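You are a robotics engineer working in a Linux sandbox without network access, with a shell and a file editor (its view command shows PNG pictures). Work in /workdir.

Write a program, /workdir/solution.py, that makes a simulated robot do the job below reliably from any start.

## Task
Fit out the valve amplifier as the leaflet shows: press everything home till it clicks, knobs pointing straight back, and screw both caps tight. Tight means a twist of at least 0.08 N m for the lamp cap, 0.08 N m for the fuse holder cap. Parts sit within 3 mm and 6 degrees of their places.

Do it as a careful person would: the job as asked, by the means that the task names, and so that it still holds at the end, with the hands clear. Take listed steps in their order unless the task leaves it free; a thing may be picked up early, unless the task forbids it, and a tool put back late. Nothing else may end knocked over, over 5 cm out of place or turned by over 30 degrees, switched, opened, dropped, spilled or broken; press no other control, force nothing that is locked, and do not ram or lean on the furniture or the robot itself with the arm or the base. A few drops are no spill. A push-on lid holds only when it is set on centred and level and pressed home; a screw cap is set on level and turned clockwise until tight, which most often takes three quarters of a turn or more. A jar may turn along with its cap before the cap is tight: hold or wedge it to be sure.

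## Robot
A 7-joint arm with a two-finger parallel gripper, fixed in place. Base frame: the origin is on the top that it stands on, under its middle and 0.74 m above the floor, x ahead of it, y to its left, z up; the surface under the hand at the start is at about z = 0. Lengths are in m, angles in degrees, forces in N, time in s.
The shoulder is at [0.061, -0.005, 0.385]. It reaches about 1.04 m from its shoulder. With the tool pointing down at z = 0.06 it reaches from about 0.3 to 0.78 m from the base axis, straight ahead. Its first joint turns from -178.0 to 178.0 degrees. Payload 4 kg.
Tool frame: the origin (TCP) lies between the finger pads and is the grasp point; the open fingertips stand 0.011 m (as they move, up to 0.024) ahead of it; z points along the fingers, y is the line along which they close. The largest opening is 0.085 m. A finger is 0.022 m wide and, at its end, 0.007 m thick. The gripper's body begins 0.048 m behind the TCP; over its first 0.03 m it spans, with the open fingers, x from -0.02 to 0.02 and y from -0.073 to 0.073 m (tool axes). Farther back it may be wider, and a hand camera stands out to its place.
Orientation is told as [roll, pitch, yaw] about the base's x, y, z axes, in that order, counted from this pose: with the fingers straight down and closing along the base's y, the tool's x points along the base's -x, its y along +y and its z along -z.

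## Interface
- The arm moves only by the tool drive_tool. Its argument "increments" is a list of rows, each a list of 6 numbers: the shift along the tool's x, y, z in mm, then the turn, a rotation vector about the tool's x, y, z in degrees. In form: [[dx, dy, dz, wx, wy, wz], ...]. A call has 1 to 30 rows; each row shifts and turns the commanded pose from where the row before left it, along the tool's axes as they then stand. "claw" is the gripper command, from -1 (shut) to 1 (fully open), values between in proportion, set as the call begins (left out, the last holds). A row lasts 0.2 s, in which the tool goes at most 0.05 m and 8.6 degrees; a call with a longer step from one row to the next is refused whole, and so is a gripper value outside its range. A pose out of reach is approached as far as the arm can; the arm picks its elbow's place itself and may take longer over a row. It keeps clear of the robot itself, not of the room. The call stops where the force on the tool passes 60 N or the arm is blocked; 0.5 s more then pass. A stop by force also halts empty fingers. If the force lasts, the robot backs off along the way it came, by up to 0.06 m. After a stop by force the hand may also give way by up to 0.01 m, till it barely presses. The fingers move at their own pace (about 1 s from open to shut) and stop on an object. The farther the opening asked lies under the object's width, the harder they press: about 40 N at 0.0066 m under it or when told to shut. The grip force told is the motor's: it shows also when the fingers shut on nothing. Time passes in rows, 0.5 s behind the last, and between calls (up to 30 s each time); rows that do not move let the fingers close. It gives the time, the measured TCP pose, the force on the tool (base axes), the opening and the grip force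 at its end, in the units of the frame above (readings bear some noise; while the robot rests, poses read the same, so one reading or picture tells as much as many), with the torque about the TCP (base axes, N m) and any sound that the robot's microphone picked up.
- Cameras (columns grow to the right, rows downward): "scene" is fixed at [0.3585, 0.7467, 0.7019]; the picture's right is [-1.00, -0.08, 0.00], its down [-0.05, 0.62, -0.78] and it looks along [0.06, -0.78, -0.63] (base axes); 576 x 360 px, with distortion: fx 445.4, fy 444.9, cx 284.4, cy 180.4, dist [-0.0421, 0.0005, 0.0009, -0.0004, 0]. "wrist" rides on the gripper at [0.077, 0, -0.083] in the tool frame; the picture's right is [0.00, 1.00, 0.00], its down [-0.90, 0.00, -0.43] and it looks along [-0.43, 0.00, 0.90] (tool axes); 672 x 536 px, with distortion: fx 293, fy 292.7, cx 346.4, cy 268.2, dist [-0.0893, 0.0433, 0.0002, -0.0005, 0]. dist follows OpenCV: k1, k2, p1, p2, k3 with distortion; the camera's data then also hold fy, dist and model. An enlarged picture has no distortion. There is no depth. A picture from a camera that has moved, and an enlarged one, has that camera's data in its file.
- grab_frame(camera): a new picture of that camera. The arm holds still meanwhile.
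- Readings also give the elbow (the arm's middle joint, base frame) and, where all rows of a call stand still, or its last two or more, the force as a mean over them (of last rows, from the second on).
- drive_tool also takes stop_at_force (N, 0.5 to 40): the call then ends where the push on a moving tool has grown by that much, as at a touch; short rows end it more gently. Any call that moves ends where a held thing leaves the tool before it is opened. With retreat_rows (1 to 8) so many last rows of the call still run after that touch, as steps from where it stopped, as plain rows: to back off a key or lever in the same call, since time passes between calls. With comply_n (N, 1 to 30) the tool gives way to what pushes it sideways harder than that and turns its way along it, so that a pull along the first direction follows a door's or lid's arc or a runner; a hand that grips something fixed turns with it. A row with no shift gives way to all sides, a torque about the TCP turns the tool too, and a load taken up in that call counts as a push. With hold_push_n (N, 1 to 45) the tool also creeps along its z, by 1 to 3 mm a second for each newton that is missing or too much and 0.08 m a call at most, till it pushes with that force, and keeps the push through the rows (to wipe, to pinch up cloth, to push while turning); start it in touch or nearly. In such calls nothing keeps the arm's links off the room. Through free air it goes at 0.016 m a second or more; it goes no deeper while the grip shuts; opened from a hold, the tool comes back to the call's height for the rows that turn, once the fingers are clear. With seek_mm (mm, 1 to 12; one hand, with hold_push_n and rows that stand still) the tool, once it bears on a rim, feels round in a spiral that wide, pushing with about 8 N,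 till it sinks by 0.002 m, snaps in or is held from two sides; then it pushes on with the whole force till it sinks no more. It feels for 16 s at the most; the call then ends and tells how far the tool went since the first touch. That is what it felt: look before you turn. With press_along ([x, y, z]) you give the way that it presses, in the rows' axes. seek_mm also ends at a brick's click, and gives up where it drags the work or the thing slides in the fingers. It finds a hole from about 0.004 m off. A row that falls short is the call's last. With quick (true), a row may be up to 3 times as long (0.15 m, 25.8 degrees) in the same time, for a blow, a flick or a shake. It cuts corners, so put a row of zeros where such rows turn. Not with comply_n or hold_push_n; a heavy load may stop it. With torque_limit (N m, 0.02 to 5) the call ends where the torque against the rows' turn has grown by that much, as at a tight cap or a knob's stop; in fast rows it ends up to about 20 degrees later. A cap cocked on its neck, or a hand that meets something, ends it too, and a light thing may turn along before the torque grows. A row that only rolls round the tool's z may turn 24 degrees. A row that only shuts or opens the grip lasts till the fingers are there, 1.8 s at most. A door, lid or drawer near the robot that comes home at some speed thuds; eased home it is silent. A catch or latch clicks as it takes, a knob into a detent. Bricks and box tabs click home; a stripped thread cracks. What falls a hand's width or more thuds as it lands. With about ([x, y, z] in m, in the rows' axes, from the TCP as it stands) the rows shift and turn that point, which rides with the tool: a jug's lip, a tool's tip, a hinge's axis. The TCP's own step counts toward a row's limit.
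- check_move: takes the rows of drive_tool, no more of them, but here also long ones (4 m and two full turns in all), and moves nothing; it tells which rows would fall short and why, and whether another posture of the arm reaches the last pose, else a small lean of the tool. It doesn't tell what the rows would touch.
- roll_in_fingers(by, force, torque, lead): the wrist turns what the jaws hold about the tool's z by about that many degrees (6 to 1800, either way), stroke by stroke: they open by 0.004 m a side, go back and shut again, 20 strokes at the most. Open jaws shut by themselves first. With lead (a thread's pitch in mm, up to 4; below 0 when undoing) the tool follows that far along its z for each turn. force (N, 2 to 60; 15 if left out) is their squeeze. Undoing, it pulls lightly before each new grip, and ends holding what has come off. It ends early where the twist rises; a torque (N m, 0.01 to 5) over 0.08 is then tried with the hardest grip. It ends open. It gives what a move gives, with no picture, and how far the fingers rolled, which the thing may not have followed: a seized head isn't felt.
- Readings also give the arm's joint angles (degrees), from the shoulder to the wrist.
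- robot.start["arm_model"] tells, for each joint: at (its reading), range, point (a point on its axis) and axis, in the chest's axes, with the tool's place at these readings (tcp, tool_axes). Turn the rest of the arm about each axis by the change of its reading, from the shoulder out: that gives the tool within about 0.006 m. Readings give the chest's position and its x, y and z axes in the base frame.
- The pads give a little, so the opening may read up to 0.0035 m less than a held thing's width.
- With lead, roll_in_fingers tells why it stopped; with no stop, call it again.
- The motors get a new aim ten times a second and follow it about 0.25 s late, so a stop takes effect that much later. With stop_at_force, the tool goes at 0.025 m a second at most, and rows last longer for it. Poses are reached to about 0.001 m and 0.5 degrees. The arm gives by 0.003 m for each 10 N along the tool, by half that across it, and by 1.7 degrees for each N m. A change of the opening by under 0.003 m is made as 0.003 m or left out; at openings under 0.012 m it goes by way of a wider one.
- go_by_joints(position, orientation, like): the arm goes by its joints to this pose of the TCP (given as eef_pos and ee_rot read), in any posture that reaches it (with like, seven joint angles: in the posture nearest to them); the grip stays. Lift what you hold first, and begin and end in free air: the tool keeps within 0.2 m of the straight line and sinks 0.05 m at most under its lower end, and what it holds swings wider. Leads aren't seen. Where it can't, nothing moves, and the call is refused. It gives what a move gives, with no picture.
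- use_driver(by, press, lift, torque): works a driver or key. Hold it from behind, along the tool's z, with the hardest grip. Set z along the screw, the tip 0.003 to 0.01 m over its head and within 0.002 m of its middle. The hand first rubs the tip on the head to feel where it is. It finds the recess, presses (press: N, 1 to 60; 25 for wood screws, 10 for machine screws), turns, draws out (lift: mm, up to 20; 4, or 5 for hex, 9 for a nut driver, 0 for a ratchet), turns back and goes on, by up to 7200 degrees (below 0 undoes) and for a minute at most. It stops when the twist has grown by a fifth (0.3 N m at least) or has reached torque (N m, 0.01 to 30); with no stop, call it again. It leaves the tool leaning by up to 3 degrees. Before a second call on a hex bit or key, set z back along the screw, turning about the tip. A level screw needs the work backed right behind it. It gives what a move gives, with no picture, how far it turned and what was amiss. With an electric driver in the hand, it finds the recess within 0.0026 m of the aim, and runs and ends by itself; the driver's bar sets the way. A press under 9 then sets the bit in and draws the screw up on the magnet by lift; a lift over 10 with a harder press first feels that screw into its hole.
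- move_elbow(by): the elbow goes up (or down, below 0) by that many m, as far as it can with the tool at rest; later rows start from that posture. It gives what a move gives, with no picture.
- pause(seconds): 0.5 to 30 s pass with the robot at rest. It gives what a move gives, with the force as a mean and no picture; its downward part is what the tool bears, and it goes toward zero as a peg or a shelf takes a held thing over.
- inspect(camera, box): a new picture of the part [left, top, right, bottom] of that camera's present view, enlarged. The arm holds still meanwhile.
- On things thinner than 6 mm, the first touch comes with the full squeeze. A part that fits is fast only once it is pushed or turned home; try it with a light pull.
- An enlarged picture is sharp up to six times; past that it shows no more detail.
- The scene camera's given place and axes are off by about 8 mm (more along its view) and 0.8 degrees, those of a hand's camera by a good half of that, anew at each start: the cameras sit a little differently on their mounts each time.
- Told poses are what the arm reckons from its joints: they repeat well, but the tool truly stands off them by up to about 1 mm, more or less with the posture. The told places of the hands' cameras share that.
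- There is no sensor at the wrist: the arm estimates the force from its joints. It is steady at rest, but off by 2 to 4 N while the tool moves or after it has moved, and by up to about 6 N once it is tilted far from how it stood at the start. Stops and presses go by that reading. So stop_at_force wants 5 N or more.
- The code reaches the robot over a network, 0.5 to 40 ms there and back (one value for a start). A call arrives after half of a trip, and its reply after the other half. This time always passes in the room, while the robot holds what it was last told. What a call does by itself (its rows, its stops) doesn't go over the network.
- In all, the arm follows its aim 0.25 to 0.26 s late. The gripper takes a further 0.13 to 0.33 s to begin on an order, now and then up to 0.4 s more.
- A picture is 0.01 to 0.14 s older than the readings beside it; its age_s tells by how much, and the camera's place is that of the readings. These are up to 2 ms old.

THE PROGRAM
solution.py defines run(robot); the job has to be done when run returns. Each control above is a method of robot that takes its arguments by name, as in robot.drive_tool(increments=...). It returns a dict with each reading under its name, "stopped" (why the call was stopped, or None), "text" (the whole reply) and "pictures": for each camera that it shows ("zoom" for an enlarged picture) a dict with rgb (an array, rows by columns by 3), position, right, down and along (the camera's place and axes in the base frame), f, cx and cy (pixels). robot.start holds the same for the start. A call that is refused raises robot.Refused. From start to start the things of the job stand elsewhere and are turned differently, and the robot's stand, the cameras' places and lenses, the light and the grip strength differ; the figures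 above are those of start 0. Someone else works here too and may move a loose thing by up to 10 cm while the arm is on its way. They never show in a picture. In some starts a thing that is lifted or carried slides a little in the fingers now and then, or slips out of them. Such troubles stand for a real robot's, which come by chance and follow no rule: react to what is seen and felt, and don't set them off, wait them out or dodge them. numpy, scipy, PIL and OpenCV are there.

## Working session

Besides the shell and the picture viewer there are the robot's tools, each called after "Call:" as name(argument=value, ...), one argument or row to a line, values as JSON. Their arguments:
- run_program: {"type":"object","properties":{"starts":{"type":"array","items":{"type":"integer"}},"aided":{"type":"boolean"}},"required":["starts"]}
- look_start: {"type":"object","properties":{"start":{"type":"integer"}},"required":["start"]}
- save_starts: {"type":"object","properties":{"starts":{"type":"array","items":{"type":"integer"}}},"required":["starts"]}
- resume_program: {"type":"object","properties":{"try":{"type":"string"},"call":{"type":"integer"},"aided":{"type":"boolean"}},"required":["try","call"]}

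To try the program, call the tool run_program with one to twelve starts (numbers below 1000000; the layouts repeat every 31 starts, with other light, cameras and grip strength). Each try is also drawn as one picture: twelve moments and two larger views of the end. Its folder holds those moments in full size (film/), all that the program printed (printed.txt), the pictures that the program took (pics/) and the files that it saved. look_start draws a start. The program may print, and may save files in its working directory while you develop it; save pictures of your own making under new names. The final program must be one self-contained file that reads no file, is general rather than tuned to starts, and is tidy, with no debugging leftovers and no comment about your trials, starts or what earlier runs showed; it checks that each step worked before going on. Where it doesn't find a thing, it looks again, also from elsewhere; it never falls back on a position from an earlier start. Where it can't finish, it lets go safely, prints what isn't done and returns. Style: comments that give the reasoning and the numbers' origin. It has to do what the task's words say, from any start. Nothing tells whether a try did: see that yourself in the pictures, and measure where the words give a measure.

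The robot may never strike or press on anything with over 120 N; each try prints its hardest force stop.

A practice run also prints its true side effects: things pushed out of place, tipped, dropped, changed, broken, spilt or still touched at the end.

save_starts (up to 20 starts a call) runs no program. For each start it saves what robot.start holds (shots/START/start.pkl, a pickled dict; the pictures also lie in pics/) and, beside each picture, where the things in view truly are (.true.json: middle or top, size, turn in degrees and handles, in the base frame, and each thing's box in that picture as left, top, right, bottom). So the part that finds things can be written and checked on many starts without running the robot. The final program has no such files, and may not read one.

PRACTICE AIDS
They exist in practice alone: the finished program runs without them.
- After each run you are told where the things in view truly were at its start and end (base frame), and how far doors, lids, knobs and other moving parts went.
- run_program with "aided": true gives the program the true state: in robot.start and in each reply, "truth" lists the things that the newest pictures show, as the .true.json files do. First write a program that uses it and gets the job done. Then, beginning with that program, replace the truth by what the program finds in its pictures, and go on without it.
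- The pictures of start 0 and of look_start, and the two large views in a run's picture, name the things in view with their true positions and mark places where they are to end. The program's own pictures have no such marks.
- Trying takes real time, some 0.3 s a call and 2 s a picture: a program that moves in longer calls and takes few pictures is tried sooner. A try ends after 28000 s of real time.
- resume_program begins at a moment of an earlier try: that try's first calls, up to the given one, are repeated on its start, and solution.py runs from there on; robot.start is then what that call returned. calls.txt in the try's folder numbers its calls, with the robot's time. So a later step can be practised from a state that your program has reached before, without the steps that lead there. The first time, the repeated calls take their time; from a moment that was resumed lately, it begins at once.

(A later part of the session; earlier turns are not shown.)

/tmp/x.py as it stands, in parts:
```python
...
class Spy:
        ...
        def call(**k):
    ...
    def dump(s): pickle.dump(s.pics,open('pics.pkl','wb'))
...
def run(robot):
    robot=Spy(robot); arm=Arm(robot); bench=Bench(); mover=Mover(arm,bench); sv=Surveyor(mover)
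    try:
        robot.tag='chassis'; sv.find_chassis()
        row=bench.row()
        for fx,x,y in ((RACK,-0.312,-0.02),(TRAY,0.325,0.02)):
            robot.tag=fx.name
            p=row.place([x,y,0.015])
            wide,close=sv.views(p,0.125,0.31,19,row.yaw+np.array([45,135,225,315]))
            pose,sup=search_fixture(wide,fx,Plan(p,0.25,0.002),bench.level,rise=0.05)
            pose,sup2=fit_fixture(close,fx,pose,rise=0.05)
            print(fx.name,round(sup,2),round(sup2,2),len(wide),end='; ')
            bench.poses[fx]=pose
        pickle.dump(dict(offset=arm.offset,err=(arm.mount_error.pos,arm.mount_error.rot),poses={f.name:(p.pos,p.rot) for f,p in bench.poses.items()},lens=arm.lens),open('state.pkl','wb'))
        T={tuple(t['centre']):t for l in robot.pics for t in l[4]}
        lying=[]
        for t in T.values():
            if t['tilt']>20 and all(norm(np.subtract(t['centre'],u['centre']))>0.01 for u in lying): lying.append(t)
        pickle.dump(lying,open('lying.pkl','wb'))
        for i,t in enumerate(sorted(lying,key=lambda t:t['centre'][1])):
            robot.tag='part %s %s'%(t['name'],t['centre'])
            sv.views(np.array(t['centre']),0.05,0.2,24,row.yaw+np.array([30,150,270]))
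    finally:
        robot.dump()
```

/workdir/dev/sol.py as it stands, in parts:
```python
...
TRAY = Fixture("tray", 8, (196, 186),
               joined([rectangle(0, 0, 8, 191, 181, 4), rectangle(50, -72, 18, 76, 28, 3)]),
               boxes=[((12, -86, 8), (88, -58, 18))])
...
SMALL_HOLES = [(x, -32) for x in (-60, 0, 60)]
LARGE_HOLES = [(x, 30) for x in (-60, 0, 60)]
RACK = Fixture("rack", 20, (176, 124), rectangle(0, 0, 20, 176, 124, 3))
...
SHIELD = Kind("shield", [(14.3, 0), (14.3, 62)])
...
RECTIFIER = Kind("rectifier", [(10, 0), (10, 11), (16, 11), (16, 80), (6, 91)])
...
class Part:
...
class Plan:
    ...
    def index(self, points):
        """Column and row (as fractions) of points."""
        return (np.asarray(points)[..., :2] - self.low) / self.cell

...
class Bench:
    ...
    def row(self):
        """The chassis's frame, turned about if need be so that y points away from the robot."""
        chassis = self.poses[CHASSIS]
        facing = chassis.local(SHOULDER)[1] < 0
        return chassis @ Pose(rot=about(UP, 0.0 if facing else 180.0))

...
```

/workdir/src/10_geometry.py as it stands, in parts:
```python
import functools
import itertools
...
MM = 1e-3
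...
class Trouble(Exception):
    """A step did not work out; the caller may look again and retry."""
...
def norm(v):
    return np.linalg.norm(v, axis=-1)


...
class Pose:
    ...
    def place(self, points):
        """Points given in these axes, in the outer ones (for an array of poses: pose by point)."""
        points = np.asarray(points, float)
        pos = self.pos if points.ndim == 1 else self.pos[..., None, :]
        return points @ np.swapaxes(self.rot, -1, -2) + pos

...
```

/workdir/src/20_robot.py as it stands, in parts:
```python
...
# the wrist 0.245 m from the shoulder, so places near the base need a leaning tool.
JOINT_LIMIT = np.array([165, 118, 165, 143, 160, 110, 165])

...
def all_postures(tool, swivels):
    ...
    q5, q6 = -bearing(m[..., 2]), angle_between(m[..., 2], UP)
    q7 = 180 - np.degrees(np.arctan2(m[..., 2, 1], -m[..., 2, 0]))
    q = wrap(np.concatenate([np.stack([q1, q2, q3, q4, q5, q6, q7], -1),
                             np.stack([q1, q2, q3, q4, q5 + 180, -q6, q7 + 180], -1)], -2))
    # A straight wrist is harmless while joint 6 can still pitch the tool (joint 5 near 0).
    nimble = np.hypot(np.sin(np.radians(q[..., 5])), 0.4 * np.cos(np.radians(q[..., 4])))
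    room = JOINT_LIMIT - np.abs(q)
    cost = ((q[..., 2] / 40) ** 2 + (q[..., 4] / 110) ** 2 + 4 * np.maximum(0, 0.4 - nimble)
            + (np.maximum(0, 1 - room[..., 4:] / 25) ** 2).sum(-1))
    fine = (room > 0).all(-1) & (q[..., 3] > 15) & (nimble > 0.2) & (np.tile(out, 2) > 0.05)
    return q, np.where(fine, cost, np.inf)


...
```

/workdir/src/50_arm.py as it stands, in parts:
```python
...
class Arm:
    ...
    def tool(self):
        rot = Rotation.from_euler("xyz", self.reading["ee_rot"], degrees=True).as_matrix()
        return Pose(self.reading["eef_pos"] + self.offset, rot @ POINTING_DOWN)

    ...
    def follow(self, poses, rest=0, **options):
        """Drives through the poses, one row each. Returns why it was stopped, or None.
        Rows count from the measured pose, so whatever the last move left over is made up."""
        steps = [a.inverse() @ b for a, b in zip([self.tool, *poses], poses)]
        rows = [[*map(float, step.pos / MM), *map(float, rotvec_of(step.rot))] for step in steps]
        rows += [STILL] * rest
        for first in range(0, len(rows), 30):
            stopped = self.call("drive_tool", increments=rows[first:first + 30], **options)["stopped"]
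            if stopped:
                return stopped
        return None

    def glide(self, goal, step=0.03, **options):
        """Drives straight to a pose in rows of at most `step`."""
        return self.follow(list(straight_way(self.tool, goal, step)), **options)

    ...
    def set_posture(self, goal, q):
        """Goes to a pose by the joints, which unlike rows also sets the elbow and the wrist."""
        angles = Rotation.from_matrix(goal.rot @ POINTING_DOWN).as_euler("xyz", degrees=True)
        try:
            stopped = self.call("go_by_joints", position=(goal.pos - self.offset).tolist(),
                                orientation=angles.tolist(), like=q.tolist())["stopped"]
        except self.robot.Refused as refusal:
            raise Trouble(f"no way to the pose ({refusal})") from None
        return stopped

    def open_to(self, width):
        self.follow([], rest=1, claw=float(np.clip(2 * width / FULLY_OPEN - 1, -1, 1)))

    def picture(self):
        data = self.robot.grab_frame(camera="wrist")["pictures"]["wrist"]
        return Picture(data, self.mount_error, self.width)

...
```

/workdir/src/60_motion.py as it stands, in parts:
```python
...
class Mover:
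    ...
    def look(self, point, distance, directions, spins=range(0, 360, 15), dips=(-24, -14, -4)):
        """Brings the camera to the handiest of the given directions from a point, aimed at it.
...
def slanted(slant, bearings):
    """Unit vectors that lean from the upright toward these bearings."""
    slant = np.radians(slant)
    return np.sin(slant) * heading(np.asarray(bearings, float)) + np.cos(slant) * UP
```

Call:
run_program(
  starts=[0,5,9,13,16,17,22,26,28,10,19,25],
  aided=true,
)

```text
start 0: the program ran to its end; ended at 117 s after 96 calls; force stops 0; side effects: none; picture: runs/015_start0/film.png
truly, at the start (base frame, m): amplifier chassis middle [0.356, -0.034, 0.057], turned -135.0 degrees; preamp valve middle [0.588, 0.245, 0.041], turned -136.0 degrees; valve shield middle [0.211, -0.281, 0.039], turned -135.0 degrees; preamp valve middle [0.543, 0.267, 0.011], turned -145.0 degrees; valve shield middle [0.162, -0.332, 0.022], turned 73.0 degrees; preamp valve middle [0.502, 0.161, 0.041], turned -136.0 degrees; valve shield middle [0.125, -0.384, 0.022], turned -146.0 degrees; power valve middle [0.631, 0.201, 0.05], turned -136.0 degrees; power valve middle [0.588, 0.159, 0.05], turned -136.0 degrees; rectifier valve middle [0.545, 0.117, 0.055], turned -136.0 degrees; amplifier knob middle [0.178, -0.244, 0.017], turned -115.0 degrees; amplifier knob middle [0.134, -0.288, 0.017], turned -170.0 degrees; amplifier knob middle [0.09, -0.332, 0.017], turned -85.0 degrees; amplifier knob middle [0.139, -0.222, 0.017], turned -145.0 degrees; amplifier knob middle [0.095, -0.266, 0.017], turned -105.0 degrees; amplifier knob middle [0.051, -0.31, 0.017], turned 170.0 degrees
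truly, at the end (base frame, m): amplifier chassis middle [0.356, -0.034, 0.057], turned -135.0 degrees; preamp valve middle [0.588, 0.245, 0.041], turned -136.0 degrees; valve shield middle [0.211, -0.281, 0.039], turned -135.0 degrees; preamp valve middle [0.543, 0.267, 0.011], turned -145.0 degrees; valve shield middle [0.162, -0.332, 0.022], turned 73.0 degrees; preamp valve middle [0.502, 0.161, 0.041], turned -136.0 degrees; valve shield middle [0.125, -0.384, 0.022], turned -146.0 degrees; power valve middle [0.697, 0.174, 0.015], turned 24.0 degrees; power valve middle [0.588, 0.159, 0.05], turned -136.0 degrees; rectifier valve middle [0.545, 0.117, 0.055], turned -136.0 degrees; amplifier knob middle [0.178, -0.244, 0.017], turned -115.0 degrees; amplifier knob middle [0.134, -0.288, 0.017], turned -170.0 degrees; amplifier knob middle [0.09, -0.332, 0.017], turned -85.0 degrees; amplifier knob middle [0.139, -0.222, 0.017], turned -145.0 degrees; amplifier knob middle [0.095, -0.266, 0.017], turned -105.0 degrees; amplifier knob middle [0.051, -0.31, 0.017], turned 170.0 degrees
rack 0.59 0.51 4; tray 0.78 0.55 4;

start 5: the program crashed; ended at 22 s after 13 calls; force stops 0; side effects: none; picture: runs/015_start5/film.png
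truly, at the start (base frame, m): amplifier chassis middle [0.284, 0.126, 0.057], turned 89.0 degrees; preamp valve middle [0.247, 0.527, 0.011], turned 167.0 degrees; valve shield middle [0.36, -0.162, 0.022], turned 101.0 degrees; preamp valve middle [0.238, 0.422, 0.041], turned -90.0 degrees; valve shield middle [0.343, -0.21, 0.039], turned -92.0 degrees; preamp valve middle [0.238, 0.362, 0.041], turned -90.0 degrees; valve shield middle [0.341, -0.275, 0.039], turned -92.0 degrees; power valve middle [0.3, 0.482, 0.05], turned -90.0 degrees; power valve middle [0.3, 0.422, 0.05], turned -90.0 degrees; rectifier valve middle [0.3, 0.362, 0.055], turned -90.0 degrees; amplifier knob middle [0.296, -0.141, 0.017], turned -72.0 degrees; amplifier knob middle [0.293, -0.202, 0.017], turned -127.0 degrees; amplifier knob middle [0.291, -0.264, 0.017], turned -42.0 degrees; amplifier knob middle [0.252, -0.151, 0.017], turned -102.0 degrees; amplifier knob middle [0.25, -0.213, 0.017], turned -62.0 degrees; amplifier knob middle [0.248, -0.275, 0.017], turned -147.0 degrees
truly, at the end (base frame, m): amplifier chassis middle [0.284, 0.126, 0.057], turned 89.0 degrees; preamp valve middle [0.247, 0.527, 0.011], turned 167.0 degrees; valve shield middle [0.36, -0.162, 0.022], turned 101.0 degrees; preamp valve middle [0.238, 0.422, 0.041], turned -90.0 degrees; valve shield middle [0.343, -0.21, 0.039], turned -92.0 degrees; preamp valve middle [0.238, 0.362, 0.041], turned -90.0 degrees; valve shield middle [0.341, -0.275, 0.039], turned -92.0 degrees; power valve middle [0.3, 0.482, 0.05], turned -90.0 degrees; power valve middle [0.3, 0.422, 0.05], turned -90.0 degrees; rectifier valve middle [0.3, 0.362, 0.055], turned -90.0 degrees; amplifier knob middle [0.296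, -0.141, 0.017], turned -72.0 degrees; amplifier knob middle [0.293, -0.202, 0.017], turned -127.0 degrees; amplifier knob middle [0.291, -0.264, 0.017], turned -42.0 degrees; amplifier knob middle [0.252, -0.151, 0.017], turned -102.0 degrees; amplifier knob middle [0.25, -0.213, 0.017], turned -62.0 degrees; amplifier knob middle [0.248, -0.275, 0.017], turned -147.0 degrees
Traceback (most recent call last):
  File "solution.py", line 1018, in run
    robot.tag='chassis'; sv.find_chassis()
                         ~~~~~~~~~~~~~~~^^
  File "solution.py", line 950, in find_chassis
    if self.calibrate():
       ~~~~~~~~~~~~~~^^
  File "solution.py", line 962, in calibrate
    self.mover.look(point, 0.27, slanted(slant, row.yaw + side + np.array([0, -25, 25])), spins)
    ~~~~~~~~~~~~~~~^^^^^^^^^^^^^^^^^^^^^^^^^^^^^^^^^^^^^^^^^^^^^^^^^^^^^^^^^^^^^^^^^^^^^^^^^^^^^
  File "solution.py", line 922, in look
    raise Trouble("no place to look from")
<run_path>.Trouble: no place to look from

start 9: the program crashed; ended at 23 s after 14 calls; force stops 0; side effects: none; picture: runs/015_start9/film.png
truly, at the start (base frame, m): amplifier chassis middle [0.284, 0.147, 0.057], turned -93.0 degrees; preamp valve middle [0.193, 0.516, 0.011], turned -87.0 degrees; valve shield middle [0.348, -0.1, 0.039], turned -90.0 degrees; preamp valve middle [0.244, 0.474, 0.041], turned -92.0 degrees; valve shield middle [0.348, -0.165, 0.039], turned -90.0 degrees; preamp valve middle [0.242, 0.414, 0.041], turned -92.0 degrees; valve shield middle [0.372, -0.233, 0.022], turned 163.0 degrees; power valve middle [0.308, 0.532, 0.05], turned -92.0 degrees; power valve middle [0.306, 0.472, 0.05], turned -92.0 degrees; rectifier valve middle [0.358, 0.405, 0.015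], turned -16.0 degrees; amplifier knob middle [0.298, -0.097, 0.017], turned -70.0 degrees; amplifier knob middle [0.298, -0.159, 0.017], turned -125.0 degrees; amplifier knob middle [0.298, -0.221, 0.017], turned -40.0 degrees; amplifier knob middle [0.255, -0.109, 0.017], turned -100.0 degrees; amplifier knob middle [0.255, -0.171, 0.017], turned -60.0 degrees; amplifier knob middle [0.255, -0.233, 0.017], turned -145.0 degrees
truly, at the end (base frame, m): amplifier chassis middle [0.284, 0.147, 0.057], turned -93.0 degrees; mains fuse middle [0.208, -0.195, 0.024], turned -90.0 degrees; preamp valve middle [0.193, 0.516, 0.011], turned -87.0 degrees; valve shield middle [0.348, -0.1, 0.039], turned -90.0 degrees; preamp valve middle [0.244, 0.474, 0.041], turned -92.0 degrees; valve shield middle [0.348, -0.165, 0.039], turned -90.0 degrees; preamp valve middle [0.242, 0.414, 0.041], turned -92.0 degrees; valve shield middle [0.372, -0.233, 0.022], turned 163.0 degrees; power valve middle [0.308, 0.532, 0.05], turned -92.0 degrees; power valve middle [0.306, 0.472, 0.05], turned -92.0 degrees; rectifier valve middle [0.358, 0.405, 0.015], turned -16.0 degrees; amplifier knob middle [0.298, -0.097, 0.017], turned -70.0 degrees; amplifier knob middle [0.298, -0.159, 0.017], turned -125.0 degrees; amplifier knob middle [0.298, -0.221, 0.017], turned -40.0 degrees; amplifier knob middle [0.255, -0.109, 0.017], turned -100.0 degrees; amplifier knob middle [0.255, -0.171, 0.017], turned -60.0 degrees
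Traceback (most recent call last):
  File "solution.py", line 1018, in run
    robot.tag='chassis'; sv.find_chassis()
                         ~~~~~~~~~~~~~~~^^
  File "solution.py", line 950, in find_chassis
    if self.calibrate():
       ~~~~~~~~~~~~~~^^
  File "solution.py", line 962, in calibrate
    self.mover.look(point, 0.27, slanted(slant, row.yaw + side + np.array([0, -25, 25])), spins)
    ~~~~~~~~~~~~~~~^^^^^^^^^^^^^^^^^^^^^^^^^^^^^^^^^^^^^^^^^^^^^^^^^^^^^^^^^^^^^^^^^^^^^^^^^^^^^
  File "solution.py", line 923, in look
    self.travel(tools[best], q[best])
    ~~~~~~~~~~~^^^^^^^^^^^^^^^^^^^^^^
  File "solution.py", line 902, in travel
    stopped = arm.set_posture(above, posture(above, q_goal)[0])
  File "solution.py", line 764, in set_posture
    raise Trouble(f"no way to the pose ({refusal})") from None
<run_path>.Trouble: no way to the pose (it found no way there; nothing moved)

start 13: the program ran to its end; ended at 117 s after 96 calls; force stops 0; side effects: none; picture: runs/015_start13/film.png
truly, at the start (base frame, m): amplifier chassis middle [0.28, 0.16, 0.057], turned -90.0 degrees; preamp valve middle [0.228, 0.536, 0.041], turned -88.0 degrees; valve shield middle [0.37, -0.095, 0.022], turned -142.0 degrees; preamp valve middle [0.231, 0.476, 0.041], turned -88.0 degrees; valve shield middle [0.348, -0.165, 0.039], turned -90.0 degrees; preamp valve middle [0.245, 0.369, 0.011], turned 0.0 degrees; valve shield middle [0.361, -0.21, 0.022], turned -24.0 degrees; power valve middle [0.29, 0.539, 0.05], turned -88.0 degrees; power valve middle [0.293, 0.479, 0.05], turned -88.0 degrees; rectifier valve middle [0.296, 0.419, 0.055], turned -88.0 degrees; amplifier knob middle [0.298, -0.097, 0.017], turned -70.0 degrees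; amplifier knob middle [0.298, -0.159, 0.017], turned -125.0 degrees; amplifier knob middle [0.298, -0.221, 0.017], turned -40.0 degrees; amplifier knob middle [0.255, -0.109, 0.017], turned -100.0 degrees; amplifier knob middle [0.255, -0.171, 0.017], turned -60.0 degrees; amplifier knob middle [0.255, -0.233, 0.017], turned -145.0 degrees
truly, at the end (base frame, m): amplifier chassis middle [0.28, 0.16, 0.057], turned -90.0 degrees; preamp valve middle [0.228, 0.536, 0.041], turned -88.0 degrees; valve shield middle [0.37, -0.095, 0.022], turned -142.0 degrees; preamp valve middle [0.231, 0.476, 0.041], turned -88.0 degrees; valve shield middle [0.348, -0.165, 0.039], turned -90.0 degrees; preamp valve middle [0.245, 0.369, 0.011], turned 0.0 degrees; valve shield middle [0.361, -0.21, 0.022], turned -24.0 degrees; power valve middle [0.29, 0.539, 0.05], turned -88.0 degrees; power valve middle [0.293, 0.479, 0.05], turned -88.0 degrees; rectifier valve middle [0.296, 0.419, 0.055], turned -88.0 degrees; amplifier knob middle [0.298, -0.097, 0.017], turned -70.0 degrees; amplifier knob middle [0.298, -0.159, 0.017], turned -125.0 degrees; amplifier knob middle [0.298, -0.221, 0.017], turned -40.0 degrees; amplifier knob middle [0.255, -0.109, 0.017], turned -100.0 degrees; amplifier knob middle [0.255, -0.171, 0.017], turned -60.0 degrees; amplifier knob middle [0.255, -0.233, 0.017], turned -145.0 degrees
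rack 0.71 0.8 4; tray 0.76 0.55 4;

start 16: the program ran to its end; ended at 113 s after 86 calls; force stops 0; side effects: none; picture: runs/015_start16/film.png
truly, at the start (base frame, m): amplifier chassis middle [0.28, 0.21, 0.057], turned -90.0 degrees; preamp valve middle [0.249, 0.591, 0.041], turned -94.0 degrees; valve shield middle [0.386, -0.024, 0.02], turned 6.0 degrees; preamp valve middle [0.245, 0.531, 0.041], turned -94.0 degrees; valve shield middle [0.348, -0.115, 0.039], turned -90.0 degrees; preamp valve middle [0.204, 0.418, 0.011], turned -4.0 degrees; valve shield middle [0.348, -0.18, 0.039], turned -90.0 degrees; power valve middle [0.311, 0.586, 0.05], turned -94.0 degrees; power valve middle [0.306, 0.526, 0.05], turned -94.0 degrees; rectifier valve middle [0.302, 0.467, 0.055], turned -94.0 degrees; amplifier knob middle [0.298, -0.047, 0.017], turned -70.0 degrees; amplifier knob middle [0.298, -0.109, 0.017], turned -125.0 degrees; amplifier knob middle [0.298, -0.171, 0.017], turned -40.0 degrees; amplifier knob middle [0.255, -0.059, 0.017], turned -100.0 degrees; amplifier knob middle [0.255, -0.121, 0.017], turned -60.0 degrees; amplifier knob middle [0.255, -0.183, 0.017], turned -145.0 degrees
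truly, at the end (base frame, m): amplifier chassis middle [0.28, 0.21, 0.057], turned -90.0 degrees; preamp valve middle [0.249, 0.591, 0.041], turned -94.0 degrees; valve shield middle [0.386, -0.024, 0.02], turned 6.0 degrees; preamp valve middle [0.245, 0.531, 0.041], turned -94.0 degrees; valve shield middle [0.348, -0.115, 0.039], turned -90.0 degrees; preamp valve middle [0.204, 0.418, 0.011], turned -4.0 degrees; valve shield middle [0.348, -0.18, 0.039], turned -90.0 degrees; power valve middle [0.311, 0.586, 0.05], turned -94.0 degrees; power valve middle [0.306, 0.526, 0.05], turned -94.0 degrees; rectifier valve middle [0.302, 0.466, 0.055], turned -96.0 degrees; amplifier knob middle [0.298, -0.047, 0.017], turned -70.0 degrees; amplifier knob middle [0.298, -0.109, 0.017], turned -125.0 degrees; amplifier knob middle [0.298, -0.171, 0.017], turned -40.0 degrees; amplifier knob middle [0.255, -0.059, 0.017], turned -100.0 degrees; amplifier knob middle [0.255, -0.121, 0.017], turned -60.0 degrees; amplifier knob middle [0.255, -0.183, 0.017], turned -145.0 degrees
rack 0.61 0.67 4; tray 0.77 0.49 4;

start 17: the program ran to its end; ended at 134 s after 120 calls; force stops 0; side effects: none; picture: runs/015_start17/film.png
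truly, at the start (base frame, m): amplifier chassis middle [0.343, -0.056, 0.057], turned -134.0 degrees; preamp valve middle [0.58, 0.234, 0.041], turned -137.0 degrees; valve shield middle [0.25, -0.33, 0.014], turned -50.0 degrees; preamp valve middle [0.479, 0.204, 0.011], turned 108.0 degrees; valve shield middle [0.185, -0.352, 0.021], turned -101.0 degrees; preamp valve middle [0.531, 0.256, 0.011], turned 69.0 degrees; valve shield middle [0.107, -0.396, 0.022], turned 58.0 degrees; power valve middle [0.622, 0.189, 0.05], turned -137.0 degrees; power valve middle [0.578, 0.148, 0.05], turned -137.0 degrees; rectifier valve middle [0.535, 0.107, 0.055], turned -137.0 degrees; amplifier knob middle [0.177, -0.244, 0.017], turned -115.0 degrees; amplifier knob middle [0.134, -0.288, 0.017], turned -170.0 degrees; amplifier knob middle [0.09, -0.332, 0.017], turned -85.0 degrees; amplifier knob middle [0.139, -0.222, 0.017], turned -145.0 degrees; amplifier knob middle [0.095, -0.266, 0.017], turned -105.0 degrees; amplifier knob middle [0.051, -0.31, 0.017], turned 170.0 degrees
truly, at the end (base frame, m): amplifier chassis middle [0.343, -0.056, 0.057], turned -134.0 degrees; preamp valve middle [0.58, 0.234, 0.041], turned -137.0 degrees; valve shield middle [0.25, -0.33, 0.014], turned -50.0 degrees; preamp valve middle [0.479, 0.204, 0.011], turned 108.0 degrees; valve shield middle [0.185, -0.352, 0.021], turned -101.0 degrees; preamp valve middle [0.531, 0.256, 0.011], turned 69.0 degrees; power valve middle [0.622, 0.19, 0.05], turned -142.0 degrees; power valve middle [0.612, 0.103, 0.026], turned -152.0 degrees; rectifier valve middle [0.552, 0.034, 0.02], turned 52.0 degrees; amplifier knob middle [0.177, -0.244, 0.017], turned -115.0 degrees; amplifier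 knob middle [0.134, -0.288, 0.017], turned -170.0 degrees; amplifier knob middle [0.09, -0.332, 0.017], turned -85.0 degrees; amplifier knob middle [0.139, -0.222, 0.017], turned -145.0 degrees; amplifier knob middle [0.095, -0.266, 0.017], turned -105.0 degrees; amplifier knob middle [0.051, -0.31, 0.017], turned 170.0 degrees; lamp cap middle [0.117, -0.18, 0.023], turned -135.0 degrees
rack 0.7 0.63 4; tray 0.81 0.69 4;

start 22: the program crashed; ended at 30 s after 16 calls; force stops 0; side effects: none; picture: runs/015_start22/film.png
truly, at the start (base frame, m): amplifier chassis middle [0.283, 0.174, 0.057], turned -91.0 degrees; preamp valve middle [0.191, 0.543, 0.011], turned 105.0 degrees; valve shield middle [0.361, -0.109, 0.022], turned 171.0 degrees; preamp valve middle [0.238, 0.472, 0.041], turned -90.0 degrees; valve shield middle [0.348, -0.165, 0.039], turned -90.0 degrees; preamp valve middle [0.238, 0.412, 0.041], turned -90.0 degrees; valve shield middle [0.517, -0.195, 0.014], turned -172.0 degrees; power valve middle [0.3, 0.532, 0.05], turned -90.0 degrees; power valve middle [0.3, 0.472, 0.05], turned -90.0 degrees; rectifier valve middle [0.3, 0.412, 0.055], turned -90.0 degrees; amplifier knob middle [0.298, -0.097, 0.017], turned -70.0 degrees; amplifier knob middle [0.298, -0.159, 0.017], turned -125.0 degrees; amplifier knob middle [0.298, -0.221, 0.017], turned -40.0 degrees; amplifier knob middle [0.255, -0.109, 0.017], turned -100.0 degrees; amplifier knob middle [0.255, -0.171, 0.017], turned -60.0 degrees; amplifier knob middle [0.255, -0.233, 0.017], turned -145.0 degrees
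truly, at the end (base frame, m): amplifier chassis middle [0.283, 0.174, 0.057], turned -91.0 degrees; mains fuse middle [0.208, -0.195, 0.024], turned -90.0 degrees; valve shield middle [0.361, -0.109, 0.022], turned 171.0 degrees; valve shield middle [0.348, -0.165, 0.039], turned -90.0 degrees; preamp valve middle [0.238, 0.412, 0.041], turned -90.0 degrees; valve shield middle [0.517, -0.195, 0.014], turned -172.0 degrees; power valve middle [0.3, 0.472, 0.05], turned -90.0 degrees; rectifier valve middle [0.3, 0.412, 0.055], turned -90.0 degrees; amplifier knob middle [0.298, -0.097, 0.017], turned -70.0 degrees; amplifier knob middle [0.298, -0.159, 0.017], turned -125.0 degrees; amplifier knob middle [0.298, -0.221, 0.017], turned -40.0 degrees; amplifier knob middle [0.255, -0.109, 0.017], turned -100.0 degrees; amplifier knob middle [0.255, -0.171, 0.017], turned -60.0 degrees; amplifier knob middle [0.255, -0.233, 0.017], turned -145.0 degrees; pilot bulb middle [0.174, -0.276, 0.005], turned -14.0 degrees; lamp cap middle [0.21, -0.095, 0.023], turned -90.0 degrees
Traceback (most recent call last):
  File "solution.py", line 1018, in run
    robot.tag='chassis'; sv.find_chassis()
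                         ~~~~~~~~~~~~~~~^^
  File "solution.py", line 950, in find_chassis
    if self.calibrate():
       ~~~~~~~~~~~~~~^^
  File "solution.py", line 962, in calibrate
    self.mover.look(point, 0.27, slanted(slant, row.yaw + side + np.array([0, -25, 25])), spins)
    ~~~~~~~~~~~~~~~^^^^^^^^^^^^^^^^^^^^^^^^^^^^^^^^^^^^^^^^^^^^^^^^^^^^^^^^^^^^^^^^^^^^^^^^^^^^^
  File "solution.py", line 923, in look
    self.travel(tools[best], q[best])
    ~~~~~~~~~~~^^^^^^^^^^^^^^^^^^^^^^
  File "solution.py", line 902, in travel
    stopped = arm.set_posture(above, posture(above, q_goal)[0])
  File "solution.py", line 764, in set_posture
    raise Trouble(f"no way to the pose ({refusal})") from None
<run_path>.Trouble: no way to the pose (it found no way there; nothing moved)

start 26: the program crashed; ended at 28 s after 16 calls; force stops 0; side effects: none; picture: runs/015_start26/film.png
truly, at the start (base frame, m): amplifier chassis middle [0.28, 0.21, 0.057], turned -90.0 degrees; preamp valve middle [0.168, 0.618, 0.01], turned 172.0 degrees; valve shield middle [0.348, -0.05, 0.039], turned -90.0 degrees; preamp valve middle [0.238, 0.522, 0.041], turned -90.0 degrees; valve shield middle [0.368, -0.107, 0.022], turned 86.0 degrees; preamp valve middle [0.196, 0.429, 0.01], turned -160.0 degrees; valve shield middle [0.341, -0.174, 0.022], turned -125.0 degrees; power valve middle [0.306, 0.632, 0.016], turned 31.0 degrees; power valve middle [0.3, 0.522, 0.05], turned -90.0 degrees; rectifier valve middle [0.35, 0.45, 0.015], turned -169.0 degrees; amplifier knob middle [0.298, -0.047, 0.017], turned -70.0 degrees; amplifier knob middle [0.298, -0.109, 0.017], turned -125.0 degrees; amplifier knob middle [0.298, -0.171, 0.017], turned -40.0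 degrees; amplifier knob middle [0.255, -0.059, 0.017], turned -100.0 degrees; amplifier knob middle [0.255, -0.121, 0.017], turned -60.0 degrees; amplifier knob middle [0.255, -0.183, 0.017], turned -145.0 degrees
truly, at the end (base frame, m): amplifier chassis middle [0.28, 0.21, 0.057], turned -90.0 degrees; preamp valve middle [0.168, 0.618, 0.01], turned 172.0 degrees; valve shield middle [0.348, -0.05, 0.039], turned -90.0 degrees; preamp valve middle [0.238, 0.522, 0.041], turned -90.0 degrees; valve shield middle [0.368, -0.107, 0.022], turned 86.0 degrees; preamp valve middle [0.196, 0.429, 0.01], turned -160.0 degrees; valve shield middle [0.341, -0.174, 0.022], turned -125.0 degrees; power valve middle [0.306, 0.632, 0.016], turned 31.0 degrees; power valve middle [0.3, 0.522, 0.05], turned -90.0 degrees; rectifier valve middle [0.35, 0.45, 0.015], turned -169.0 degrees; amplifier knob middle [0.298, -0.047, 0.017], turned -70.0 degrees; amplifier knob middle [0.298, -0.109, 0.017], turned -125.0 degrees; amplifier knob middle [0.298, -0.171, 0.017], turned -40.0 degrees; amplifier knob middle [0.255, -0.059, 0.017], turned -100.0 degrees; amplifier knob middle [0.255, -0.121, 0.017], turned -60.0 degrees; amplifier knob middle [0.255, -0.183, 0.017], turned -145.0 degrees
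Traceback (most recent call last):
  File "solution.py", line 1018, in run
    robot.tag='chassis'; sv.find_chassis()
                         ~~~~~~~~~~~~~~~^^
  File "solution.py", line 950, in find_chassis
    if self.calibrate():
       ~~~~~~~~~~~~~~^^
  File "solution.py", line 962, in calibrate
    self.mover.look(point, 0.27, slanted(slant, row.yaw + side + np.array([0, -25, 25])), spins)
    ~~~~~~~~~~~~~~~^^^^^^^^^^^^^^^^^^^^^^^^^^^^^^^^^^^^^^^^^^^^^^^^^^^^^^^^^^^^^^^^^^^^^^^^^^^^^
  File "solution.py", line 923, in look
    self.travel(tools[best], q[best])
    ~~~~~~~~~~~^^^^^^^^^^^^^^^^^^^^^^
  File "solution.py", line 902, in travel
    stopped = arm.set_posture(above, posture(above, q_goal)[0])
  File "solution.py", line 764, in set_posture
    raise Trouble(f"no way to the pose ({refusal})") from None
<run_path>.Trouble: no way to the pose (it found no way there; nothing moved)

start 28: the program ran to its end; ended at 100 s after 85 calls; force stops 0; side effects: none; picture: runs/015_start28/film.png
truly, at the start (base frame, m): amplifier chassis middle [0.28, 0.21, 0.057], turned -90.0 degrees; preamp valve middle [0.238, 0.582, 0.041], turned -90.0 degrees; valve shield middle [0.369, -0.054, 0.022], turned 150.0 degrees; preamp valve middle [0.238, 0.522, 0.041], turned -90.0 degrees; valve shield middle [0.348, -0.115, 0.039], turned -90.0 degrees; preamp valve middle [0.226, 0.417, 0.011], turned 166.0 degrees; valve shield middle [0.348, -0.18, 0.039], turned -90.0 degrees; power valve middle [0.3, 0.582, 0.05], turned -90.0 degrees; power valve middle [0.3, 0.522, 0.05], turned -90.0 degrees; rectifier valve middle [0.3, 0.462, 0.055], turned -90.0 degrees; amplifier knob middle [0.298, -0.047, 0.017], turned -70.0 degrees; amplifier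 knob middle [0.298, -0.109, 0.017], turned -125.0 degrees; amplifier knob middle [0.298, -0.171, 0.017], turned -40.0 degrees; amplifier knob middle [0.255, -0.059, 0.017], turned -100.0 degrees; amplifier knob middle [0.255, -0.121, 0.017], turned -60.0 degrees; amplifier knob middle [0.255, -0.183, 0.017], turned -145.0 degrees
truly, at the end (base frame, m): amplifier chassis middle [0.28, 0.21, 0.057], turned -90.0 degrees; preamp valve middle [0.238, 0.582, 0.041], turned -90.0 degrees; valve shield middle [0.369, -0.054, 0.022], turned 150.0 degrees; preamp valve middle [0.238, 0.522, 0.041], turned -90.0 degrees; valve shield middle [0.348, -0.115, 0.039], turned -90.0 degrees; preamp valve middle [0.226, 0.417, 0.011], turned 166.0 degrees; valve shield middle [0.348, -0.18, 0.039], turned -90.0 degrees; power valve middle [0.3, 0.582, 0.05], turned -90.0 degrees; power valve middle [0.3, 0.522, 0.05], turned -90.0 degrees; rectifier valve middle [0.3, 0.462, 0.055], turned -90.0 degrees; amplifier knob middle [0.298, -0.047, 0.017], turned -70.0 degrees; amplifier knob middle [0.298, -0.109, 0.017], turned -125.0 degrees; amplifier knob middle [0.298, -0.171, 0.017], turned -40.0 degrees; amplifier knob middle [0.255, -0.059, 0.017], turned -100.0 degrees; amplifier knob middle [0.255, -0.121, 0.017], turned -60.0 degrees; amplifier knob middle [0.255, -0.183, 0.017], turned -145.0 degrees
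rack 0.72 0.8 4; tray 0.79 0.62 4;

start 10: the program ran to its end; ended at 89 s after 70 calls; force stops 0; side effects: none; picture: runs/015_start10/film.png
truly, at the start (base frame, m): amplifier chassis middle [0.346, -0.035, 0.057], turned -137.0 degrees; mains fuse middle [0.045, -0.25, 0.024], turned -135.0 degrees; preamp valve middle [0.577, 0.25, 0.041], turned -137.0 degrees; valve shield middle [0.211, -0.281, 0.039], turned -135.0 degrees; preamp valve middle [0.533, 0.21, 0.041], turned -137.0 degrees; valve shield middle [0.165, -0.327, 0.039], turned -135.0 degrees; preamp valve middle [0.489, 0.169, 0.041], turned -137.0 degrees; valve shield middle [0.138, -0.378, 0.022], turned 60.0 degrees; power valve middle [0.619, 0.205, 0.05], turned -137.0 degrees; power valve middle [0.575, 0.164, 0.05], turned -137.0 degrees; rectifier valve middle [0.531, 0.123, 0.055], turned -137.0 degrees; amplifier knob middle [0.177, -0.244, 0.017], turned -115.0 degrees; amplifier knob middle [0.134, -0.288, 0.017], turned -170.0 degrees; amplifier knob middle [0.09, -0.332, 0.017], turned -85.0 degrees; amplifier knob middle [0.139, -0.222, 0.017], turned -145.0 degrees; amplifier knob middle [0.095, -0.266, 0.017], turned -105.0 degrees
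truly, at the end (base frame, m): amplifier chassis middle [0.346, -0.035, 0.057], turned -137.0 degrees; mains fuse middle [0.045, -0.25, 0.024], turned -135.0 degrees; preamp valve middle [0.577, 0.25, 0.041], turned -137.0 degrees; valve shield middle [0.211, -0.281, 0.039], turned -135.0 degrees; preamp valve middle [0.533, 0.21, 0.041], turned -137.0 degrees; valve shield middle [0.165, -0.327, 0.039], turned -135.0 degrees; preamp valve middle [0.489, 0.169, 0.041], turned -137.0 degrees; valve shield middle [0.138, -0.378, 0.022], turned 60.0 degrees; power valve middle [0.619, 0.205, 0.05], turned -137.0 degrees; power valve middle [0.575, 0.164, 0.05], turned -137.0 degrees; rectifier valve middle [0.531, 0.123, 0.055], turned -137.0 degrees; amplifier knob middle [0.177, -0.244, 0.017], turned -115.0 degrees; amplifier knob middle [0.134, -0.288, 0.017], turned -170.0 degrees; amplifier knob middle [0.09, -0.332, 0.017], turned -85.0 degrees; amplifier knob middle [0.139, -0.222, 0.017], turned -145.0 degrees; amplifier knob middle [0.095, -0.266, 0.017], turned -105.0 degrees
rack 0.73 0.68 4; tray 0.78 0.49 4;

start 19: the program ran to its end; ended at 106 s after 80 calls; force stops 0; side effects: none; picture: runs/015_start19/film.png
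truly, at the start (base frame, m): amplifier chassis middle [0.318, -0.02, 0.057], turned -134.0 degrees; preamp valve middle [0.532, 0.276, 0.041], turned -129.0 degrees; valve shield middle [0.175, -0.246, 0.039], turned -135.0 degrees; preamp valve middle [0.493, 0.23, 0.041], turned -129.0 degrees; valve shield middle [0.217, -0.395, 0.014], turned -45.0 degrees; preamp valve middle [0.577, 0.112, 0.01], turned 121.0 degrees; valve shield middle [0.083, -0.338, 0.039], turned -135.0 degrees; power valve middle [0.579, 0.236, 0.05], turned -129.0 degrees; power valve middle [0.541, 0.19, 0.05], turned -129.0 degrees; rectifier valve middle [0.503, 0.144, 0.055], turned -129.0 degrees; amplifier knob middle [0.142, -0.209, 0.017], turned -115.0 degrees; amplifier knob middle [0.098, -0.252, 0.017], turned -170.0 degrees; amplifier knob middle [0.054, -0.296, 0.017], turned -85.0 degrees; amplifier knob middle [0.103, -0.187, 0.017], turned -145.0 degrees; amplifier knob middle [0.016, -0.274, 0.017], turned 170.0 degrees; amplifier leaflet middle [0.525, -0.193, 0.133], turned -132.0 degrees
truly, at the end (base frame, m): amplifier chassis middle [0.318, -0.02, 0.057], turned -134.0 degrees; preamp valve middle [0.532, 0.276, 0.041], turned -129.0 degrees; valve shield middle [0.175, -0.246, 0.039], turned -135.0 degrees; preamp valve middle [0.493, 0.23, 0.041], turned -129.0 degrees; valve shield middle [0.217, -0.395, 0.014], turned -45.0 degrees; preamp valve middle [0.577, 0.112, 0.01], turned 121.0 degrees; valve shield middle [0.083, -0.338, 0.039], turned -135.0 degrees; power valve middle [0.579, 0.236, 0.05], turned -129.0 degrees; power valve middle [0.541, 0.19, 0.05], turned -129.0 degrees; rectifier valve middle [0.503, 0.144, 0.055], turned -125.0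 degrees; amplifier knob middle [0.142, -0.209, 0.017], turned -115.0 degrees; amplifier knob middle [0.098, -0.252, 0.017], turned -170.0 degrees; amplifier knob middle [0.054, -0.296, 0.017], turned -85.0 degrees; amplifier knob middle [0.103, -0.187, 0.017], turned -145.0 degrees; amplifier knob middle [0.016, -0.274, 0.017], turned 170.0 degrees; valve stand middle [0.518, 0.209, 0.01], turned -129.0 degrees
rack 0.54 0.66 4; tray 0.73 0.67 4;

start 25: the program ran to its end; ended at 148 s after 121 calls; force stops 0; side effects: none; picture: runs/015_start25/film.png
truly, at the start (base frame, m): amplifier chassis middle [0.425, 0.027, 0.057], turned -138.0 degrees; preamp valve middle [0.659, 0.313, 0.041], turned -133.0 degrees; valve shield middle [0.299, -0.166, 0.021], turned 135.0 degrees; preamp valve middle [0.619, 0.268, 0.041], turned -133.0 degrees; valve shield middle [0.221, -0.278, 0.022], turned 47.0 degrees; preamp valve middle [0.587, 0.321, 0.011], turned 55.0 degrees; valve shield middle [0.179, -0.327, 0.022], turned -155.0 degrees; power valve middle [0.705, 0.271, 0.05], turned -133.0 degrees; power valve middle [0.665, 0.227, 0.05], turned -133.0 degrees; rectifier valve middle [0.624, 0.182, 0.055], turned -133.0 degrees; amplifier knob middle [0.248, -0.173, 0.017], turned -115.0 degrees; amplifier knob middle [0.204, -0.217, 0.017], turned -170.0 degrees; amplifier knob middle [0.161, -0.261, 0.017], turned -85.0 degrees; amplifier knob middle [0.209, -0.151, 0.017], turned -145.0 degrees; amplifier knob middle [0.166, -0.195, 0.017], turned -105.0 degrees; amplifier knob middle [0.122, -0.239, 0.017], turned 170.0 degrees
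truly, at the end (base frame, m): amplifier chassis middle [0.425, 0.027, 0.057], turned -138.0 degrees; preamp valve middle [0.659, 0.313, 0.041], turned -133.0 degrees; valve shield middle [0.299, -0.166, 0.02], turned 137.0 degrees; preamp valve middle [0.619, 0.268, 0.041], turned -133.0 degrees; valve shield middle [0.221, -0.278, 0.022], turned 47.0 degrees; preamp valve middle [0.587, 0.321, 0.011], turned 55.0 degrees; valve shield middle [0.188, -0.322, 0.022], turned 23.0 degrees; power valve middle [0.665, 0.227, 0.05], turned -133.0 degrees; rectifier valve middle [0.624, 0.182, 0.055], turned -133.0 degrees; amplifier knob middle [0.248, -0.173, 0.017], turned -115.0 degrees; amplifier knob middle [0.204, -0.217, 0.017], turned -170.0 degrees; amplifier knob middle [0.161, -0.261, 0.017], turned -85.0 degrees; amplifier knob middle [0.209, -0.151, 0.017], turned -145.0 degrees; amplifier knob middle [0.165, -0.195, 0.017], turned -105.0 degrees; amplifier knob middle [0.122, -0.239, 0.017], turned 170.0 degrees; lamp cap middle [0.187, -0.11, 0.023], turned -135.0 degrees
rack 0.63 0.73 4; tray 0.73 0.65 4;
```

```bash
cd /workdir; for s in 9 22 26; do tail -3 runs/015_start$s/log.txt | cut -c1-420; done; echo; for s in 0 17 25; do grep -nE "heard|stopped" runs/015_start$s/log.txt | cut -c1-200 | head -4; done; cat runs/015_start*/log.txt | grep -c go_by;  cat runs/015_start*/log.txt | grep -c pause; cat runs/015_start*/log.txt | grep -oE "\] [a-z][a-z ,']{12,}.*" | grep -v "mean force" | sed 's/[0-9.]\+/N/g' | sort | uniq -c | sort -rn | cut -c1-330 | head
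```

```text
12 grab_frame pic 3 chassis
13 drive_tool {'increments': 15} t 22.5 [0.1329, 0.1848, 0.208] [9.6, 21.5, 177.9] F [2.7, 0.3, 1.4] T [-0.29, 0.3, -0.17] w 0.0853 0.0 q [80, 20, -23, 140, 38, 44, -140] 
14 go_by_joints REFUSED it found no way there; nothing moved
14 grab_frame pic 3 chassis
15 drive_tool {'increments': 15} t 30.1 [0.1271, 0.1984, 0.2004] [10.1, 21.2, -177.7] F [-0.7, 0.0, -0.7] T [-0.03, -0.25, -0.07] w 0.0851 0.1 q [67, 27, -42, 139, 47, 50, -149] 
16 go_by_joints REFUSED it found no way there; nothing moved
14 grab_frame pic 3 chassis
15 drive_tool {'increments': 15} t 28.4 [0.1477, 0.1818, 0.2174] [20.9, 8.4, -131.9] F [-1.6, -1.2, 1.0] T [0.24, -0.39, 0.01] w 0.0853 0.0 q [77, 16, -22, 142, 39, 42, -86] 
16 go_by_joints REFUSED it found no way there; nothing moved

47
204
```

```bash
cd /workdir && for s in 0 17 25; do grep -E "pause" runs/015_start$s/log.txt | sed -E 's/.* t [0-9.]+ (\[[^]]*\]).*/\1/' | awk -F'[][,]' '$2>0.45 && $4<0.14' | tr '\n' ' '; echo; done
python3 - <<'EOF'
s=open('src/20_robot.py').read()
s=s.replace("JOINT_LIMIT = np.array([165, 118, 165, 143, 160, 110, 165])","JOINT_LIMIT = np.array([165, 118, 165, 142, 160, 110, 165])")
s=s.replace("""            + (np.maximum(0, 1 - room[..., 4:] / 25) ** 2).sum(-1))""","""            + (np.maximum(0, 1 - room[..., 3:] / [6, 25, 25, 25]) ** 2).sum(-1))""")
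open('src/20_robot.py','w').write(s)
s=open('src/50_arm.py').read()
a=s.index("        try:\n            stopped = self.call(\"go_by"); b=s.index("    def open_to")
s=s[:a]+'''        try:
            return self.call("go_by_joints", position=(goal.pos - self.offset).tolist(),
                             orientation=angles.tolist(), like=q.tolist())["stopped"]
        except self.robot.Refused:  # the present posture will have to do
            return self.glide(goal)

'''+s[b:]
open('src/50_arm.py','w').write(s)
s=open('src/60_motion.py').read()
s=s.replace("""        if stopped:
            raise Trouble(f"the arm stopped on its way: {stopped}")""","""        if stopped or norm(arm.tool.pos - goal.pos) > 8 * MM:
            raise Trouble(f"the arm did not arrive: {stopped or 'it fell short'}")""")
open('src/60_motion.py','w').write(s)
s=open('src/70_survey.py').read()
s=s.replace("""            self.mover.look(point, 0.27, slanted(slant, row.yaw + side + np.array([0, -25, 25])), spins)
            pictures.append(self.arm.picture())
""","""            with contextlib.suppress(Trouble):
                self.mover.look(point, 0.28, slanted(slant, row.yaw + side + np.array([0, -30, 30, -60, 60])), spins)
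                pictures.append(self.arm.picture())
        if len(pictures) < 4:
            return False
""")
open('src/70_survey.py','w').write(s)
s=open('src/10_geometry.py').read().replace("import functools","import contextlib\nimport functools"); open('src/10_geometry.py','w').write(s)
s=open('dev/e5.py').read()
s=s.replace("        lying=[]\n","        lying=[]\n        bench.parts=[Part(RECTIFIER,bench.place(RACK,xy,9)) for xy in LARGE_HOLES+SMALL_HOLES]+[Part(SHIELD,bench.place(TRAY,(x,68),8)) for x in(-65,0,65)]\n")
s=s.replace("        pickle.dump(lying,","        if len(lying)<6: lying.append(dict(name='block',centre=bench.place(TRAY,(60,-72),20).pos.round(3).tolist()))\n        pickle.dump(lying,")
open('dev/e5.py','w').write(s)
EOF
cat dev/tools.py dev/e5.py > /tmp/x.py; ./build.sh /tmp/x.py
```

```text
[0.5562, 0.1657, 0.1031] [0.5721, 0.2233, 0.1008] [0.5465, 0.2685, 0.1144] 
[0.4642, 0.0908, 0.0881] [0.5078, 0.1602, 0.1006] [0.489, 0.2116, 0.1143] [0.5363, 0.1392, 0.0861] [0.5582, 0.2127, 0.1009] [0.5338, 0.2576, 0.1146] 
[0.6102, 0.2326, 0.1133] [0.6036, 0.2794, 0.1042] [0.5804, 0.3208, 0.1149] 
```

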